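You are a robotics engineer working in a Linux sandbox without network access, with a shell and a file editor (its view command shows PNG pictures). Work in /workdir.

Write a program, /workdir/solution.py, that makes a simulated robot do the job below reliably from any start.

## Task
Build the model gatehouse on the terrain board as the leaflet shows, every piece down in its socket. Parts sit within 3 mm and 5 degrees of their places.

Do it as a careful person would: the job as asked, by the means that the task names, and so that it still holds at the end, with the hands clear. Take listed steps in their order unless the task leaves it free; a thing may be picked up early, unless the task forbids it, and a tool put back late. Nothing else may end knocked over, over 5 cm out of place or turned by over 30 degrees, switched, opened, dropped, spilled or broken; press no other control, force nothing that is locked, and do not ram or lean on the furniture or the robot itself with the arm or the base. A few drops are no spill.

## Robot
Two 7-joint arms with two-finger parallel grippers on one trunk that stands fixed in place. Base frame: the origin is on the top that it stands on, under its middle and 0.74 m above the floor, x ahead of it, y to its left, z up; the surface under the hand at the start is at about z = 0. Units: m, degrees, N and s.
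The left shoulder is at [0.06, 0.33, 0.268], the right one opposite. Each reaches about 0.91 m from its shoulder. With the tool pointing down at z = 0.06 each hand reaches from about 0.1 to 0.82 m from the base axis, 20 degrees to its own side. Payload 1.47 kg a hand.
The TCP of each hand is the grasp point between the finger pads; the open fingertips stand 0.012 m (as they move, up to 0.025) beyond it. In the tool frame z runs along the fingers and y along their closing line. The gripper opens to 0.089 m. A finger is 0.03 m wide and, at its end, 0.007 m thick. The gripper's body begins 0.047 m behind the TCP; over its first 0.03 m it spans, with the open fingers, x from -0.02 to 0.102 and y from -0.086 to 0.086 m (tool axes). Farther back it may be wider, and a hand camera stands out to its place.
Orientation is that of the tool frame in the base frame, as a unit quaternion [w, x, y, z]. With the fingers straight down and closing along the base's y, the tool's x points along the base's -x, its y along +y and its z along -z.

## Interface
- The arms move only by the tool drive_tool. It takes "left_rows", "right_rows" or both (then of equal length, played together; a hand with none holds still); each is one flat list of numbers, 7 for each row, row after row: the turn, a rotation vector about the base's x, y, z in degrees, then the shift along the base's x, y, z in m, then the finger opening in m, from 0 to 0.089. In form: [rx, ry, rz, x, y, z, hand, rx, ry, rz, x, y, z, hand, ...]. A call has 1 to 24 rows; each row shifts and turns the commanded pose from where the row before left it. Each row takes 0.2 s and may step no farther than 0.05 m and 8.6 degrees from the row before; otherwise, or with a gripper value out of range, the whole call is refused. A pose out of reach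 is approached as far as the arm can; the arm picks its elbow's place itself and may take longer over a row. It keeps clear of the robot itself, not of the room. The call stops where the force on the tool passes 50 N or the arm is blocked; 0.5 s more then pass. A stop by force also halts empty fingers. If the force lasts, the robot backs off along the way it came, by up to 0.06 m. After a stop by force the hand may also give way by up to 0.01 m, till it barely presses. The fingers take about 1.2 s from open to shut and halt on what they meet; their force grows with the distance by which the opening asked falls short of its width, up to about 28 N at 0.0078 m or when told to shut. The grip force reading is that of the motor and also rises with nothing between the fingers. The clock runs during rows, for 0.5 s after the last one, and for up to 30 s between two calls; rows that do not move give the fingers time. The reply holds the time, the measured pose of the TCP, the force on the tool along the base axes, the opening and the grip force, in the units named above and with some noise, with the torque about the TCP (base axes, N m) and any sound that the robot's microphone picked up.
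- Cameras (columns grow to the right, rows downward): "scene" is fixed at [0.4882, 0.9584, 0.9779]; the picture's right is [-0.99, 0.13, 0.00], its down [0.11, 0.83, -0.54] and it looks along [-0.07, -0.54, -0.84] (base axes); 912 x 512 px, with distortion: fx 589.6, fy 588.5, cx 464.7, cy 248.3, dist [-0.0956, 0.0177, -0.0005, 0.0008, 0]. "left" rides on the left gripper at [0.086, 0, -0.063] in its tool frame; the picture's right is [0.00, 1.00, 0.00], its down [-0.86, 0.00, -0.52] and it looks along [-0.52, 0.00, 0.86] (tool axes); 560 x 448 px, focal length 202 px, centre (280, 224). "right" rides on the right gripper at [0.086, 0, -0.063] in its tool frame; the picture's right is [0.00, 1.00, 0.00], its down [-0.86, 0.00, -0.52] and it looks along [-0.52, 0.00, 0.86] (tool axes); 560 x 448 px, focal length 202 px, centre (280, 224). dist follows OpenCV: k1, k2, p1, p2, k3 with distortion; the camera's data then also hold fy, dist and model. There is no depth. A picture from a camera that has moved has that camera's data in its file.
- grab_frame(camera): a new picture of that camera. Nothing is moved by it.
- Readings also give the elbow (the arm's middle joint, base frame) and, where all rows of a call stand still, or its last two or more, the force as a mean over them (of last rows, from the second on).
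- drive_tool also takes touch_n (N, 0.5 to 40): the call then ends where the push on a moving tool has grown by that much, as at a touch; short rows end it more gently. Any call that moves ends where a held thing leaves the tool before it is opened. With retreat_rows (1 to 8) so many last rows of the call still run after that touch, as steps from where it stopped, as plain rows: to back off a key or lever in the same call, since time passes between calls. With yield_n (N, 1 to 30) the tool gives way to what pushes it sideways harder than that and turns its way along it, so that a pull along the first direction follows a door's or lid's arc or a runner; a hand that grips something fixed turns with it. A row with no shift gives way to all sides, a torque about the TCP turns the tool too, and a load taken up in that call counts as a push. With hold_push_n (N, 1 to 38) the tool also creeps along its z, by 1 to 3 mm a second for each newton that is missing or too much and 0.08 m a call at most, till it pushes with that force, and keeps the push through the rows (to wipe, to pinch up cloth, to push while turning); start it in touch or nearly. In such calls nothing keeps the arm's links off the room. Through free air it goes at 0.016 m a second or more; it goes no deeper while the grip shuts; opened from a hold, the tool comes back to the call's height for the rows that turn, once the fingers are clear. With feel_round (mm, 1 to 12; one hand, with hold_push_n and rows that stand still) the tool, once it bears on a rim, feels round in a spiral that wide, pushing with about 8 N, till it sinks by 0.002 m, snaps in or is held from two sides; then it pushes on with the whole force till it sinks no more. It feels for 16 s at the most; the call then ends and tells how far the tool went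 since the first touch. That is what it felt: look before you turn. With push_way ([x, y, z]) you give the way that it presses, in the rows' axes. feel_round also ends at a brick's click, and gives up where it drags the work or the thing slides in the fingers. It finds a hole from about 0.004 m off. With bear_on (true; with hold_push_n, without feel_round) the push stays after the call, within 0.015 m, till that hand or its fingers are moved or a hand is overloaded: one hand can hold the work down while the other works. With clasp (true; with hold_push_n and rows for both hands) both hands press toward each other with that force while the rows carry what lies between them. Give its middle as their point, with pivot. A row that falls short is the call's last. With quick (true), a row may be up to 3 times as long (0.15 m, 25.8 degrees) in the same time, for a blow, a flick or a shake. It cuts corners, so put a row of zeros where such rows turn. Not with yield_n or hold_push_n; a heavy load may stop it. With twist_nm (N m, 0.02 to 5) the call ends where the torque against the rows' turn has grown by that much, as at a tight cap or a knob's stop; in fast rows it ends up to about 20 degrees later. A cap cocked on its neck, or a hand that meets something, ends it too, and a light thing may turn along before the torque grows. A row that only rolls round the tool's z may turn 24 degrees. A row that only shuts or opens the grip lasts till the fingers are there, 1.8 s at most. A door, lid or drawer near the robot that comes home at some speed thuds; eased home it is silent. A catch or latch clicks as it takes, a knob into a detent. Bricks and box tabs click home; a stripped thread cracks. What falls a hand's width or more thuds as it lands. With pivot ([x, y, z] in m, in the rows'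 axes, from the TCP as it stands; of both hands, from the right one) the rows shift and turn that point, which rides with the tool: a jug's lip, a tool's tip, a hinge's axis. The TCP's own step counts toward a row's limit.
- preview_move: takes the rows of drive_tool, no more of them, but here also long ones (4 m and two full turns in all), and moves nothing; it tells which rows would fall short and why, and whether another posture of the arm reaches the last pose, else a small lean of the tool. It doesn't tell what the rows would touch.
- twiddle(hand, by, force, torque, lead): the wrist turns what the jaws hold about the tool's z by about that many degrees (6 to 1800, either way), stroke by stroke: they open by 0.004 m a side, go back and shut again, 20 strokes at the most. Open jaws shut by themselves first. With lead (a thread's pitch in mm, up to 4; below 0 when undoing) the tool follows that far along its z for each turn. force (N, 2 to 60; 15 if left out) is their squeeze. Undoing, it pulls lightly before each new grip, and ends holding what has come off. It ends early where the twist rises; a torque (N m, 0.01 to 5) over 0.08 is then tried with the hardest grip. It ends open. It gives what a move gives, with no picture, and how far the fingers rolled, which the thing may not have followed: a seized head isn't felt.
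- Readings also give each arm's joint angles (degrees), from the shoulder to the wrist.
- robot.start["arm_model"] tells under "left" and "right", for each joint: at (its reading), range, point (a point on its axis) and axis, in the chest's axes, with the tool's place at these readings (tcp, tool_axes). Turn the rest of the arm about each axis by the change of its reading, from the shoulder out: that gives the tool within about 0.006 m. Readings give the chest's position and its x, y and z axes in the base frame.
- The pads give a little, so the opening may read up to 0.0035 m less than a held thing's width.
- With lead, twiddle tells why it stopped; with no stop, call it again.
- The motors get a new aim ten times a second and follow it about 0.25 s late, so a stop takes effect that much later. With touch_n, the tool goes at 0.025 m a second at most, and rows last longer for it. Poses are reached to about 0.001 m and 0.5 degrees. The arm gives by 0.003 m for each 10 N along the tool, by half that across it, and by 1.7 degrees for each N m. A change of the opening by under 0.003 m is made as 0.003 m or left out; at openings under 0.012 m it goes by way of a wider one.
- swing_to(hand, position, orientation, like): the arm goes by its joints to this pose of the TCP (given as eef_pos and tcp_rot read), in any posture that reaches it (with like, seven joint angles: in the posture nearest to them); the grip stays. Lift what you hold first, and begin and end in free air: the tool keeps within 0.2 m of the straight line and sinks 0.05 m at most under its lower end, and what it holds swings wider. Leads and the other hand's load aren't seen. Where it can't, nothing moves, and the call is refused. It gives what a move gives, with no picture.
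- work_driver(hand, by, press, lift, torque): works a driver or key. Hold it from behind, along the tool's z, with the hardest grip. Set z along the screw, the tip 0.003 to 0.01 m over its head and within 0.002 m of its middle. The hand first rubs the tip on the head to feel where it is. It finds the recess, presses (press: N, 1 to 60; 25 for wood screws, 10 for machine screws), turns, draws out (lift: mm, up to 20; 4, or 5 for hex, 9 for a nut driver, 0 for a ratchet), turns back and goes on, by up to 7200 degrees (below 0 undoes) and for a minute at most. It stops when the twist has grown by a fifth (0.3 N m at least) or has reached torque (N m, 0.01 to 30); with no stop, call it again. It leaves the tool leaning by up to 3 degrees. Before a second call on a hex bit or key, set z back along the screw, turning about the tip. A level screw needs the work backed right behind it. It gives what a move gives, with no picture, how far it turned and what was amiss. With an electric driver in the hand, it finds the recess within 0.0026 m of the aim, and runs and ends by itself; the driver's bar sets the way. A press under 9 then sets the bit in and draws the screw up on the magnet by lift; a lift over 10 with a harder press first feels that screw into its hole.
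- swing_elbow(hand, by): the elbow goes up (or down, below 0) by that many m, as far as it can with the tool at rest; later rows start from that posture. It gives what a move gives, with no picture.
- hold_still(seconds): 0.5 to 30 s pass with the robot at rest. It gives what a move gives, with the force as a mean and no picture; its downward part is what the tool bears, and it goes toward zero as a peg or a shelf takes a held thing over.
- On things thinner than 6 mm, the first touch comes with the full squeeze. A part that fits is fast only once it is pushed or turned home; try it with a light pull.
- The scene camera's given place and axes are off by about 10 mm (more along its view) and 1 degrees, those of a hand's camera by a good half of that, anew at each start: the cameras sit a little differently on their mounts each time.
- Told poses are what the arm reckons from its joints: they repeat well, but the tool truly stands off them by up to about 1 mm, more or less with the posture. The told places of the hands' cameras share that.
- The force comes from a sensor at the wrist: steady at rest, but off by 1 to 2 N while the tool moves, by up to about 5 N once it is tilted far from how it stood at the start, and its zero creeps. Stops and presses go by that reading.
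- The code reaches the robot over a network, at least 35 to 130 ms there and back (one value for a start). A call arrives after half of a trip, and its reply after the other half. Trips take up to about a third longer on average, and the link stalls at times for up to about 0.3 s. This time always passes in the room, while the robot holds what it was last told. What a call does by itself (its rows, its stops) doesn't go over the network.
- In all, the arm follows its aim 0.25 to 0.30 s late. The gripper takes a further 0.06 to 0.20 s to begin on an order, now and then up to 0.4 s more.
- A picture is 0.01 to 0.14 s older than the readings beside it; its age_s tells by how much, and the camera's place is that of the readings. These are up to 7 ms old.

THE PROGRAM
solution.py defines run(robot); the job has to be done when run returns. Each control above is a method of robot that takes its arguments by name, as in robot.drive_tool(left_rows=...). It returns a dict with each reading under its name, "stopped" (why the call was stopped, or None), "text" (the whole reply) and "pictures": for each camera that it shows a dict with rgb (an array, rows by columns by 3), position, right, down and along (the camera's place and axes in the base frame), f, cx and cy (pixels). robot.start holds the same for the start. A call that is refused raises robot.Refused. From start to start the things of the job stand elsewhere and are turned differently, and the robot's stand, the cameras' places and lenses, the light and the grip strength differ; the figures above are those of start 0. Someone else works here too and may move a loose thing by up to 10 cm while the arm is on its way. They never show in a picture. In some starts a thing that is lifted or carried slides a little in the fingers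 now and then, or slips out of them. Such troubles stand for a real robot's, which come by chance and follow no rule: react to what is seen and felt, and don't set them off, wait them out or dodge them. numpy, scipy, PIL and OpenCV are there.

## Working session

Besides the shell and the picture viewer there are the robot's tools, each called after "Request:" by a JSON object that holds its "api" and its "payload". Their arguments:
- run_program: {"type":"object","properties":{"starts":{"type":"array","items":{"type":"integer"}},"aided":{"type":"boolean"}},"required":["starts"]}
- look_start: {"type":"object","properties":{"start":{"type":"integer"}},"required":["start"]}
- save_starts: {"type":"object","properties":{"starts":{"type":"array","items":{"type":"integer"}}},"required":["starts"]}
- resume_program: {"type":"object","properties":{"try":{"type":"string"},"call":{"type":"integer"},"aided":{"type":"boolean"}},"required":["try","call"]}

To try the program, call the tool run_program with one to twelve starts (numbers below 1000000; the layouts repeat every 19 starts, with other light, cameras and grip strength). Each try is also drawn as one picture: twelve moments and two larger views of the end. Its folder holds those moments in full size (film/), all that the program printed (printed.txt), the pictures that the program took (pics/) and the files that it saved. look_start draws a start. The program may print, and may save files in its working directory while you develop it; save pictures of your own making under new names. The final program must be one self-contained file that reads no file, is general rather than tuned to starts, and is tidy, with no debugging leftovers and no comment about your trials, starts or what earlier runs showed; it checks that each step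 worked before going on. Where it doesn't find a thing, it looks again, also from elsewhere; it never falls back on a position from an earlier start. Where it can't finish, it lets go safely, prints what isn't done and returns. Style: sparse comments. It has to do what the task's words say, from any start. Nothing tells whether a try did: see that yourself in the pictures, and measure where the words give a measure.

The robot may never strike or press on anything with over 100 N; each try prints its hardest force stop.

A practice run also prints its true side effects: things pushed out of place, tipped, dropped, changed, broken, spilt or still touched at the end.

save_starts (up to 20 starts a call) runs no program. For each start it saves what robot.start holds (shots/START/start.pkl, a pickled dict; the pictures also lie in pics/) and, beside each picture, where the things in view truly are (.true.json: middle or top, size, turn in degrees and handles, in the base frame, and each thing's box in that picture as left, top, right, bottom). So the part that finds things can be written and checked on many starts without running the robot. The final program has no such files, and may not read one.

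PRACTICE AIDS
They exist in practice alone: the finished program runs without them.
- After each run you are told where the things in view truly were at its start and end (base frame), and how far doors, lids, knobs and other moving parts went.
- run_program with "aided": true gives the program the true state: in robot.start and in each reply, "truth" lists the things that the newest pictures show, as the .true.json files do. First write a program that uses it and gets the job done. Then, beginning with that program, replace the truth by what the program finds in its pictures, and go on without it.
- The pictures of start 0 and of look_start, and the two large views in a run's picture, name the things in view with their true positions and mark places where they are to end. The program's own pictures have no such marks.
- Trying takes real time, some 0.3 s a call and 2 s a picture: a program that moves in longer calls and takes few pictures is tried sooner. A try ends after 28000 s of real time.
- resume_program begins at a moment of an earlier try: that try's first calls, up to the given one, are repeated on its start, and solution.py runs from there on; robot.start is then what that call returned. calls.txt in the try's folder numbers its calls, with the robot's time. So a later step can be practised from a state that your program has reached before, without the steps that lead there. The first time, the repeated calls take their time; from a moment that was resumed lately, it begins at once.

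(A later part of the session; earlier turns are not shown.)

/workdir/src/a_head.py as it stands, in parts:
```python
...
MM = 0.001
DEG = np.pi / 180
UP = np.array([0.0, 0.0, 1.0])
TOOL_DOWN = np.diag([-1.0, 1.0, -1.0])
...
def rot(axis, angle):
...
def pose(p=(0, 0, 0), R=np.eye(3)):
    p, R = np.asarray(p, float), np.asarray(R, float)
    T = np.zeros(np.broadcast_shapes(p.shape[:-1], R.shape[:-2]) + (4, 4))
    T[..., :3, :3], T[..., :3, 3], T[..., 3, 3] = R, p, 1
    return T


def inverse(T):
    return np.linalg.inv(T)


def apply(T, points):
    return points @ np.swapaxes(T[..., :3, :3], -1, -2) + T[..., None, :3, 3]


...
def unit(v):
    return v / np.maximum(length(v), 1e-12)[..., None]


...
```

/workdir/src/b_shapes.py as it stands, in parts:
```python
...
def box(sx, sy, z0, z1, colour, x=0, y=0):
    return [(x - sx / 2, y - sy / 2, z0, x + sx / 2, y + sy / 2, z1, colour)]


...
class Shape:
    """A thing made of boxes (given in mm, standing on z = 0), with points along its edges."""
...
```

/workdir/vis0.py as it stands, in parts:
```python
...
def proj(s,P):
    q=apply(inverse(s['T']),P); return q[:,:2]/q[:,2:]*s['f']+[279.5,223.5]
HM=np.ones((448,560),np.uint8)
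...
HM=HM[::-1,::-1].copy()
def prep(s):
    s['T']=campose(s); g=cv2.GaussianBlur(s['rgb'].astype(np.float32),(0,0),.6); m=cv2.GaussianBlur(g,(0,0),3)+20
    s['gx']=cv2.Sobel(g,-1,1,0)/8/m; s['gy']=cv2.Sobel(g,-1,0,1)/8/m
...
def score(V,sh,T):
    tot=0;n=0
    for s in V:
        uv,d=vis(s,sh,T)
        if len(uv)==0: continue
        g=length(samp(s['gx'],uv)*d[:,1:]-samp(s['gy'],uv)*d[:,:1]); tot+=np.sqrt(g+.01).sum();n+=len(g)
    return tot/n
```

View /workdir/v/a.png

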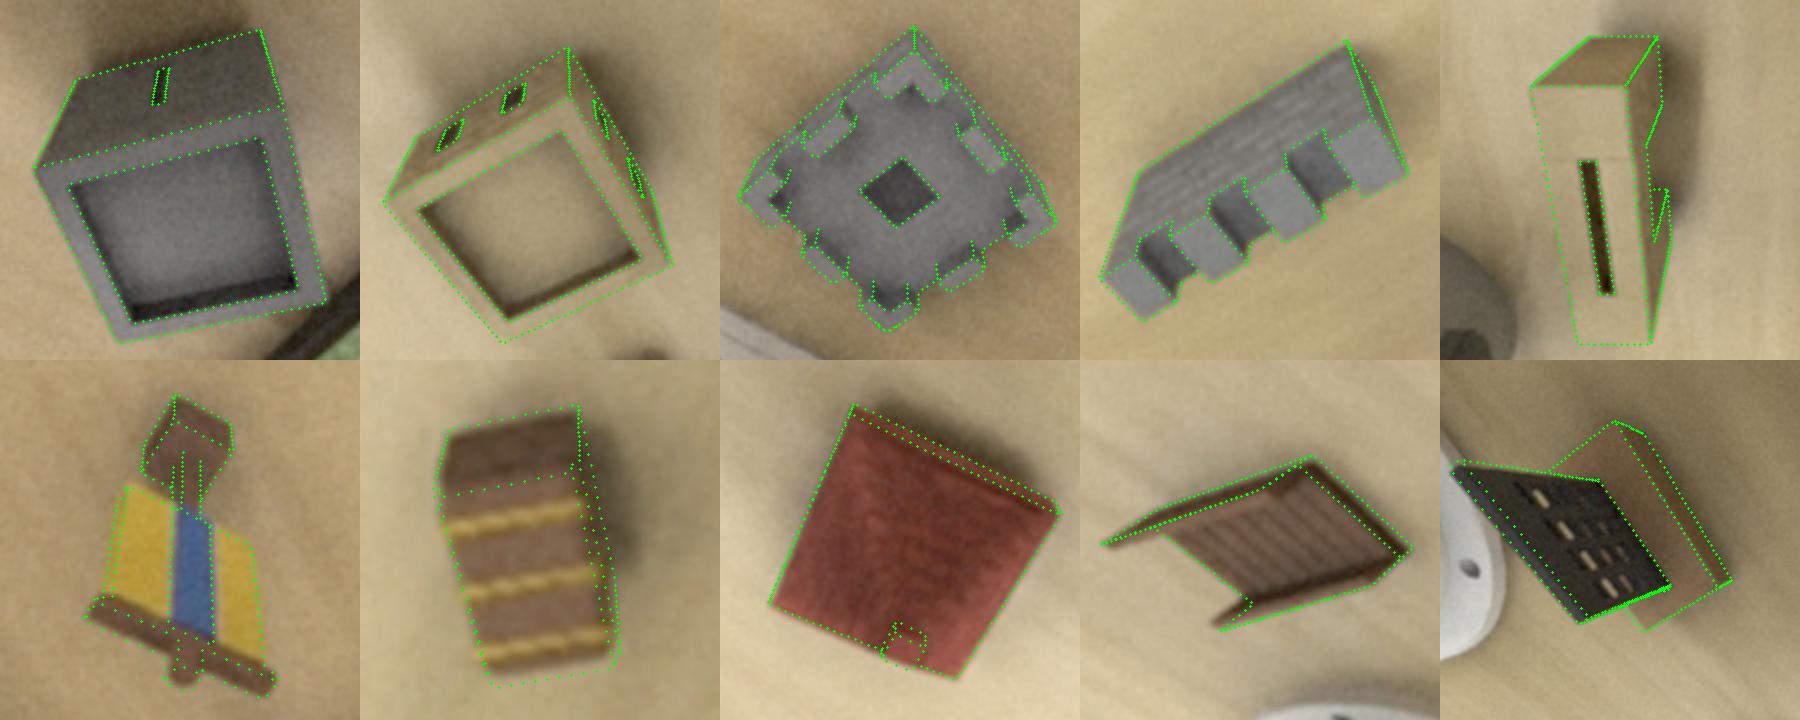

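```bash
cd /workdir; python3 - <<'E'
import pickle,cv2,numpy as np
S={s['tag']:s for s in pickle.load(open('runs/005_start8/shots.pkl','rb'))}
o=[cv2.resize(S[t]['rgb'][100:400,140:420,::-1],None,fx=1.5,fy=1.5,interpolation=cv2.INTER_CUBIC) for t in ('heldgrey','heldbeige','heldroof','heldwall','heldchest','heldarch','heldbanner','open0.000')]
im=np.vstack([np.hstack(o[:4]),np.hstack(o[4:])]);cv2.imwrite('v/a.png',(255*(im/255.)**.7).astype(np.uint8))
E
```

```text
(no output)
```

View /workdir/v/a.png

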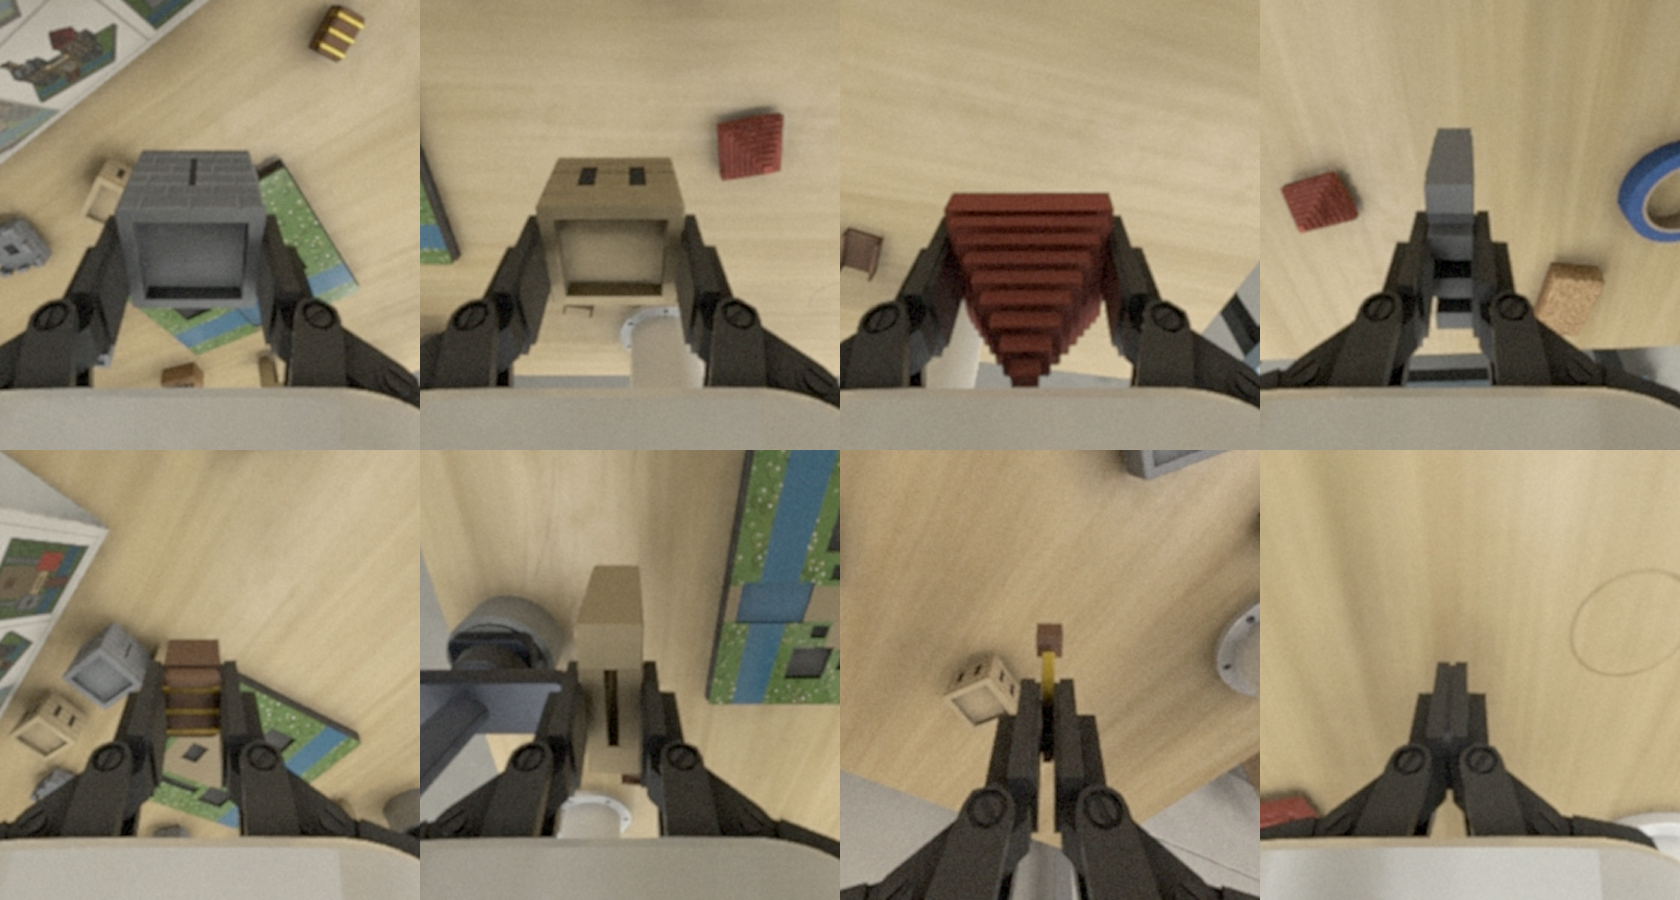

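```bash
cd /workdir; cat > dims2.py <<'E'
from vis0 import *
import vis0
S={s['tag']:s for s in pickle.load(open('runs/005_start8/shots.pkl','rb'))}
def tool(s): q=s['read'][s['cam']+'_tcp_rot']; return pose(s['read'][s['cam']+'_eef_pos'],Rotation.from_quat(q[1:]+q[:1]).as_matrix())
s=S['griproof'];prep(s);vis0.HM[:]=1;vis0.HM[355:]=0
T0=tool(s);print(T0[:3,3])
def roof(n,z,w1,top): 
    zs=np.linspace(z,58,n+1);ws=np.linspace(w1,top,n)
    return box(40,40,0,7,'red')+box(57,57,7,z,'red')+[b for i in range(n) for b in box(ws[i],ws[i],zs[i],zs[i+1],'red')]
from scipy.optimize import differential_evolution as de
for n in(8,9,10):
    def f(v):
        T=T0@pose([v[0]*MM,0,T0[2,3]],TOOL_DOWN);return -score([s],Shape('r',roof(n,*v[1:]),spacing=5),T)
    o=de(f,[(-4,4),(10,17),(46,57),(4,12)],maxiter=15,popsize=10,seed=0,polish=False);print(n,o.x.round(1),o.fun)
# chest: both long sides, rectified
S4=pickle.load(open('runs/004_start8/shots.pkl','rb'));out=[]
Tc=pose([.498,-.1607,0],rot(2,-57.8*DEG))
for s in [x for x in S4 if x['tag']=='chest']+[S['prechest'],S['gripchest']]:
    prep(s);c=(inverse(Tc)@s['T'])[:3,3];print(c.round(3))
    a=unit(np.array([0,0,.014])-c);r=unit(np.cross(a,UP));d=np.cross(a,r);u,v=np.meshgrid(*[np.linspace(-.028,.028,280)]*2)
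    uv=proj(s,apply(Tc,(np.array([0,0,.014])+u[...,None]*r+v[...,None]*d).reshape(-1,3))).reshape(280,280,2).astype(np.float32)
    out.append(cv2.remap(s['rgb'],uv,None,cv2.INTER_LANCZOS4))
for t in('sidechest180','sidechest90','sidechest270'): out.append(cv2.resize(S[t]['rgb'][310:448,211:349][::-1,::-1] if 0 else S[t]['rgb'][0:140,210:350],(280,280),interpolation=cv2.INTER_CUBIC))
for i in (17,13,15):
    import json
    d=cv2.imread(f'shots/{i}/pics/000_scene.png')[...,::-1]
    for t in json.load(open(f'shots/{i}/pics/000_scene.true.json'))['things']:
        if (t['name'],i) in(('wooden bridge',17),('portcullis',15),('wooden bridge',13)):
            b=t['box'];x,y=(b[0]+b[2])//2,(b[1]+b[3])//2;out.append(cv2.resize(d[y-35:y+35,x-35:x+35],(280,280),interpolation=cv2.INTER_CUBIC))
im=np.vstack([np.hstack(out[:6]),np.hstack(out[6:12])])[...,::-1];cv2.imwrite('v/a.png',(255*(im/255.)**.7).astype(np.uint8))
E
time python3 dims2.py
```

```text
Traceback (most recent call last):
  File "/workdir/dims2.py", line 6, in <module>
    T0=tool(s);print(T0[:3,3])
  File "/workdir/dims2.py", line 4, in tool
    def tool(s): q=s['read'][s['cam']+'_tcp_rot']; return pose(s['read'][s['cam']+'_eef_pos'],Rotation.from_quat(q[1:]+q[:1]).as_matrix())
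                   ~~~~~~~~~^^^^^^^^^^^^^^^^^^^^^
KeyError: 'right_tcp_rot'

real	0m0.333s
user	0m0.472s
sys	0m0.060s
```

View /workdir/v/a.png

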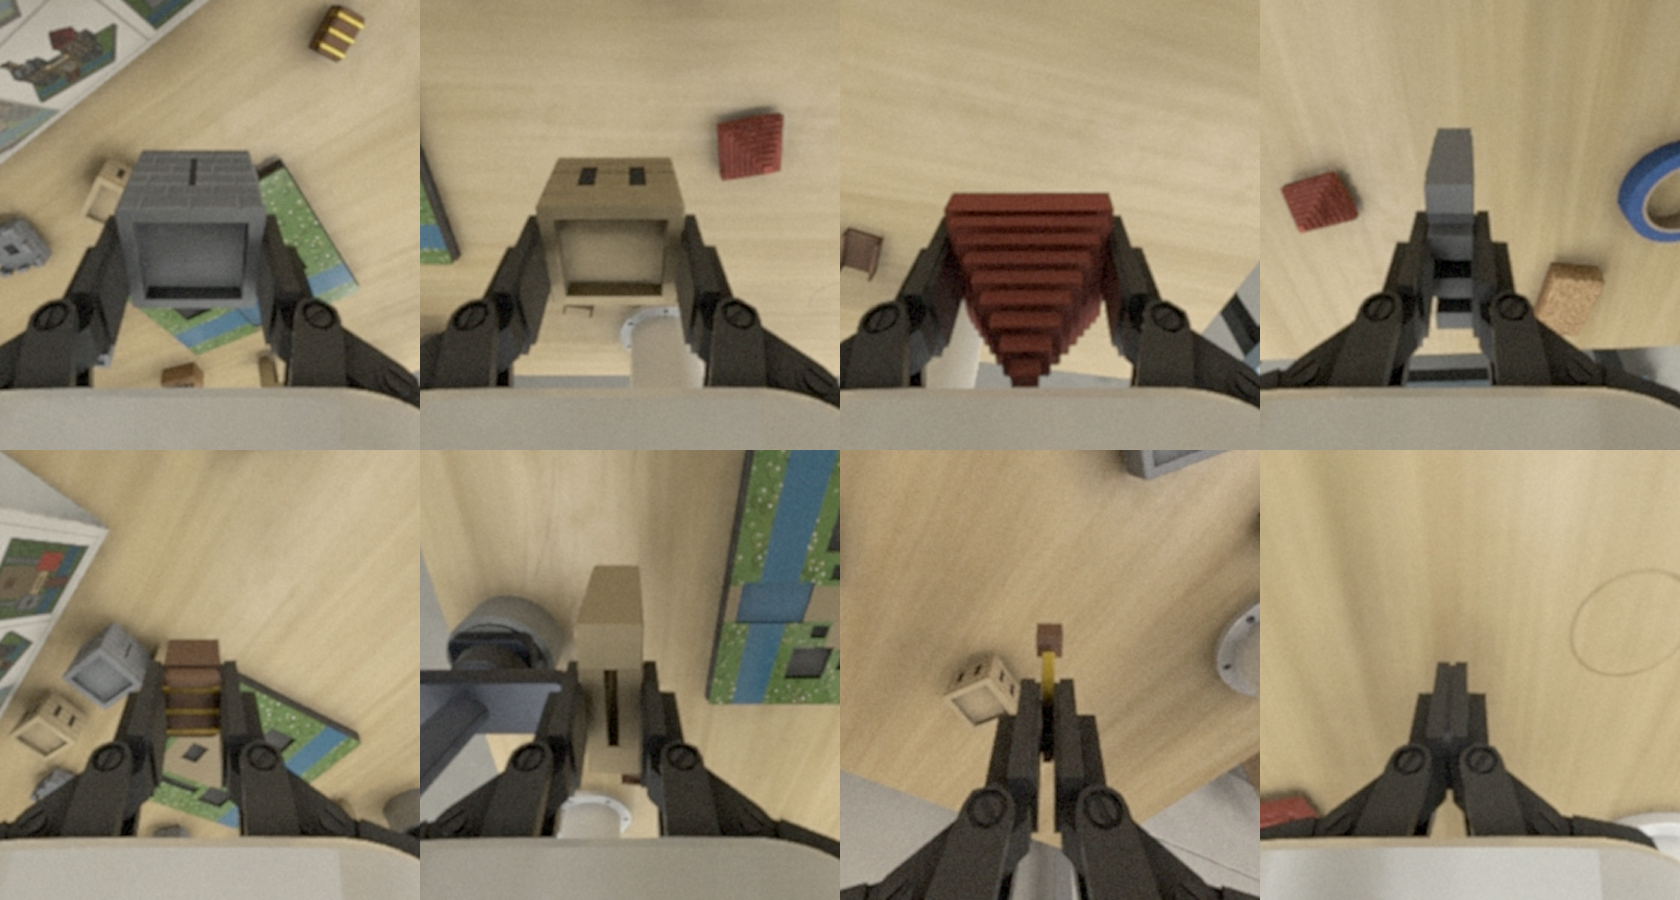

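```bash
cd /workdir; ls; cat src/a_head.py; cat src/b_shapes.py; cat kin.py; cat caps.txt
```

```text
ba.py
base.py
cal8.pkl
caps.txt
cu.py
cu2.py
cu3.py
dims.py
dims2.py
ex.py
hull.py
kin.py
leaf.py
leaf2.py
ov.py
pics
runs
shots
solution.py
src
start0
tr.py
v
vis0.py
votes.pkl
"""Builds the model gatehouse: looks the table over, then picks, places and checks piece by piece."""
import itertools

import cv2
import numpy as np
from scipy import ndimage
from scipy.spatial.transform import Rotation

HANDS = ('left', 'right')
MM = 0.001
DEG = np.pi / 180
UP = np.array([0.0, 0.0, 1.0])
TOOL_DOWN = np.diag([-1.0, 1.0, -1.0])


# ---------------------------------------------------------------- geometry

def rot(axis, angle):
    angle = np.asarray(angle, float)
    i, j = (axis + 1) % 3, (axis + 2) % 3
    R = np.zeros(angle.shape + (3, 3))
    R[..., axis, axis] = 1
    R[..., i, i] = R[..., j, j] = np.cos(angle)
    R[..., j, i] = np.sin(angle)
    R[..., i, j] = -R[..., j, i]
    return R


def pose(p=(0, 0, 0), R=np.eye(3)):
    p, R = np.asarray(p, float), np.asarray(R, float)
    T = np.zeros(np.broadcast_shapes(p.shape[:-1], R.shape[:-2]) + (4, 4))
    T[..., :3, :3], T[..., :3, 3], T[..., 3, 3] = R, p, 1
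    return T


def inverse(T):
    return np.linalg.inv(T)


def apply(T, points):
    return points @ np.swapaxes(T[..., :3, :3], -1, -2) + T[..., None, :3, 3]


def shifted(T, by):
    return pose(by) @ T


def twist(step):
    return pose(step[3:], Rotation.from_rotvec(step[:3]).as_matrix())


def turn_between(A, B):
    return Rotation.from_matrix(B[:3, :3] @ A[:3, :3].T).as_rotvec()


def wrap(angle):
    return (angle + np.pi) % (2 * np.pi) - np.pi


def length(v):
    return np.linalg.norm(v, axis=-1)


def unit(v):
    return v / np.maximum(length(v), 1e-12)[..., None]


def box_distance(points, lo, hi):
    """Signed distance of each point from the nearest of the boxes."""
    out = np.abs(points[..., None, :] - (lo + hi) / 2) - (hi - lo) / 2
    return (length(np.maximum(out, 0)) + np.minimum(out.max(-1), 0)).min(-1)


# ---------------------------------------------------------------- the kit

COLOURS = {'grey': (112, 114, 118), 'beige': (186, 160, 112), 'red': (150, 52, 46), 'brown': (104, 70, 52),
           'tan': (140, 96, 60), 'yellow': (205, 165, 35), 'blue': (58, 100, 150), 'black': (44, 44, 44),
           'green': (72, 108, 50), 'sand': (140, 114, 80), 'white': (205, 205, 200)}


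def box(sx, sy, z0, z1, colour, x=0, y=0):
    return [(x - sx / 2, y - sy / 2, z0, x + sx / 2, y + sy / 2, z1, colour)]


def frame(sx, sy, hole_x, hole_y, z0, z1, colour):
    rim_x, rim_y = (sx - hole_x) / 2, (sy - hole_y) / 2
    return [b for s in (-1, 1) for b in box(rim_x, sy, z0, z1, colour, x=s * (sx - rim_x) / 2)
            + box(hole_x, rim_y, z0, z1, colour, y=s * (sy - rim_y) / 2)]


class Shape:
    """A thing made of boxes (given in mm, standing on z = 0), with points along its edges."""

    def __init__(self, name, solid, paint=(), turns=2, spacing=2.5):
        self.name, self.turns = name, turns
        boxes = list(solid) + list(paint)
        self.lo, self.hi = (np.array([b[k:k + 3] for b in boxes], float) * MM for k in (0, 3))
        self.colours = [b[6] for b in boxes]
        self.solid = self.lo[:len(solid)], self.hi[:len(solid)]
        low, high = self.solid[0].min(0), self.solid[1].max(0)
        self.size, self.centre = high - low, (low + high) / 2
        self.radius = length(self.size) / 2
        self.corners = np.array([c for box_ in zip(*self.solid) for c in itertools.product(*zip(*box_))])
        self.points, self.tangents = self.find_edges(spacing * MM)

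    def find_edges(self, spacing):
        points, axes = [], []
        for lo, hi in zip(self.lo, self.hi):
            for axis in range(3):
                count = int(round((hi[axis] - lo[axis]) / spacing))
                spans = [(lo[k], hi[k]) for k in range(3)]
                spans[axis] = lo[axis] + (np.arange(count) + 0.5) / max(count, 1) * (hi[axis] - lo[axis])
                points += itertools.product(*spans)
                axes += [axis] * (4 * count)
        points, axes = np.array(points), np.array(axes)
        eye = np.eye(3)
        filled = sum(box_distance(points + (a * eye[(axes + 1) % 3] + b * eye[(axes + 2) % 3]) * 0.04 * MM,
                                  self.lo, self.hi) <= 0 for a in (-1, 1) for b in (-1, 1))
        sharp = filled == 1
        return points[sharp], eye[axes[sharp]]

    def cast(self, origin, rays):
        """Ray parameter, box and face axis of the first hit, all in the shape's own frame."""
        scale = (1 / np.where(np.abs(rays) < 1e-9, 1e-9, rays)).astype(np.float32)
        enter = np.full((len(rays), len(self.lo)), -np.inf, np.float32)
        leave, face = -enter, np.zeros(enter.shape, np.int8)
        for axis in range(3):
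            a, b = (scale[:, axis, None] * (s[:, axis] - origin[axis]).astype(np.float32) for s in (self.lo, self.hi))
            near = np.minimum(a, b)
            face[near > enter] = axis
            enter, leave = np.maximum(enter, near), np.minimum(leave, np.maximum(a, b))
        enter[(enter > leave) | (enter < 0)] = np.inf
        first, each = enter.argmin(1), np.arange(len(rays))
        return enter[each, first], first, face[each, first]


import numpy as np
from scipy.spatial.transform import Rotation
SHOULDER = {'left': np.array([0.06, 0.33, 0.268]), 'right': np.array([0.06, -0.33, 0.268])}
JOINT_SIGN = {'left': np.array([-1, 1, -1, 1, -1, 1, -1]), 'right': np.ones(7)}
LIMITS = np.radians([[-175, -116, -175, -3, -175, -95, -175], [175, 118, 175, 181, 175, 178, 175]])
UPPER = np.array([0.0525, 0, 0.293])
FORE = np.array([-0.0775, 0, 0.3425])
WRIST = np.array([-0.076, 0, 0.247])

def rot(axis, angle):
    angle = np.asarray(angle, float)
    i, j = (axis + 1) % 3, (axis + 2) % 3
    R = np.zeros(angle.shape + (3, 3))
    R[..., axis, axis] = 1
    R[..., i, i] = R[..., j, j] = np.cos(angle)
    R[..., j, i] = np.sin(angle)
    R[..., i, j] = -R[..., j, i]
    return R

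def pose(p=(0, 0, 0), R=np.eye(3)):
    p, R = np.asarray(p, float), np.asarray(R, float)
    T = np.zeros(np.broadcast_shapes(p.shape[:-1], R.shape[:-2]) + (4, 4))
    T[..., :3, :3], T[..., :3, 3], T[..., 3, 3] = R, p, 1
    return T

def wrap(a):
    return (a + np.pi) % (2 * np.pi) - np.pi

def unit(v):
    return v / np.maximum(np.linalg.norm(v, axis=-1, keepdims=True), 1e-12)

def link_frames(hand, q):
    offsets = (SHOULDER[hand], (0, 0, 0), (0, 0, 0), UPPER, FORE, (0, 0, 0), WRIST)
    frames, T = [], np.eye(4)
    for i, offset in enumerate(offsets):
        T = T @ pose(offset, rot(1 if i % 2 else 2, q[..., i] + (np.pi if i == 6 else 0)))
        frames.append(T)
    return np.stack(frames, -3)

def postures(hand, T, step=4):
    """Joint solutions for a tool pose, swept over the last joint."""
    R, reach = T[:3, :3], T[:3, 3] - SHOULDER[hand]
    side = R.T @ np.cross([0, 0, 1], reach)
    q7 = wrap(np.arctan2(side[0], side[1]) + np.pi + np.radians(np.arange(-180, 180, step)))
    q7 = np.tile(q7, 2)
    branch = np.repeat([1, -1], len(q7) // 2)
    R6 = R @ rot(2, -q7 - np.pi)
    w = reach - R6 @ WRIST
    d = np.linalg.norm(w, axis=1)
    a, b = np.linalg.norm(UPPER), np.linalg.norm(FORE)
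    bend = (d * d - a * a - b * b) / (2 * a * b)
    q4 = np.arccos(np.clip(bend, -1, 1)) + np.arctan2(UPPER[0], UPPER[2]) - np.arctan2(FORE[0], FORE[2])
    local = unit(FORE + rot(1, -q4) @ UPPER)
    w, y6 = unit(w), R6[..., 1]
    along = (w * y6).sum(1)
    u = unit(y6 - along[:, None] * w)
    lean = -local[:, 2] * along / (local[:, 0] * np.sqrt(1 - along ** 2) + 1e-12)
    across = branch * np.sqrt(np.maximum(1 - lean ** 2, 0))
    z4 = local[:, 2:] * w + local[:, :1] * (lean[:, None] * u + across[:, None] * np.cross(w, u))
    x4 = unit(w - local[:, 2:] * z4) * np.sign(local[:, :1])
    R4 = np.stack([x4, np.cross(z4, x4), z4], -1)
    R3, Rw = R4 @ rot(1, -q4), R4.transpose(0, 2, 1) @ R6
    q = np.stack([np.arctan2(R3[:, 1, 2], R3[:, 0, 2]), np.arccos(np.clip(R3[:, 2, 2], -1, 1)),
                  np.arctan2(R3[:, 2, 1], -R3[:, 2, 0]), q4, np.arctan2(-Rw[:, 0, 1], Rw[:, 1, 1]),
                  np.arctan2(-Rw[:, 2, 0], Rw[:, 2, 2]), q7], 1)
    q = q[(np.abs(bend) < 1) & (np.abs(lean) <= 1)]
    mirrored = q.copy()
    mirrored[:, :3] = wrap(q[:, :3] * [1, -1, 1] + [np.pi, 0, np.pi])
    q = np.vstack([q, mirrored])
    return q[((q > LIMITS[0]) & (q < LIMITS[1])).all(1)]
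[(-1,(0,0,-.24),(0,0,-.05),.047),(0,(0,0,0),(0,-.05,0),.053),(1,(0,-.08,0),(0,-.08,.11),.046),(1,(0,-.06,.11),(0,0,.11),.05),(1,(0,0,.11),(0,0,.19),.047),(2,(0,0,.2),(.0525,0,.293),.048),
(3,(0,0,0),(0,.07,0),.046),(3,(0,.07,0),(-.0775,.07,.07),.043),(3,(-.0775,.06,.07),(-.0775,0,.07),.045),(3,(-.0775,0,.07),(-.0775,0,.16),.043),(4,(0,0,-.16),(0,.07,-.09),.03),(4,(0,.07,-.09),(0,.06,0),.033),(5,(0,0.05,0),(0,0,0),.04),(5,(0,0,0),(-.076,0,0),.043),(5,(-.076,0,0),(-.076,0,.08),.04),
(-2,(0,0,0.02),(0,0,.021),.05),(-2,(0.035,0,0.09),(-0.07,0,.09),.025),(-2,(0,0,.1),(-.2,0,.9),.02)]
```

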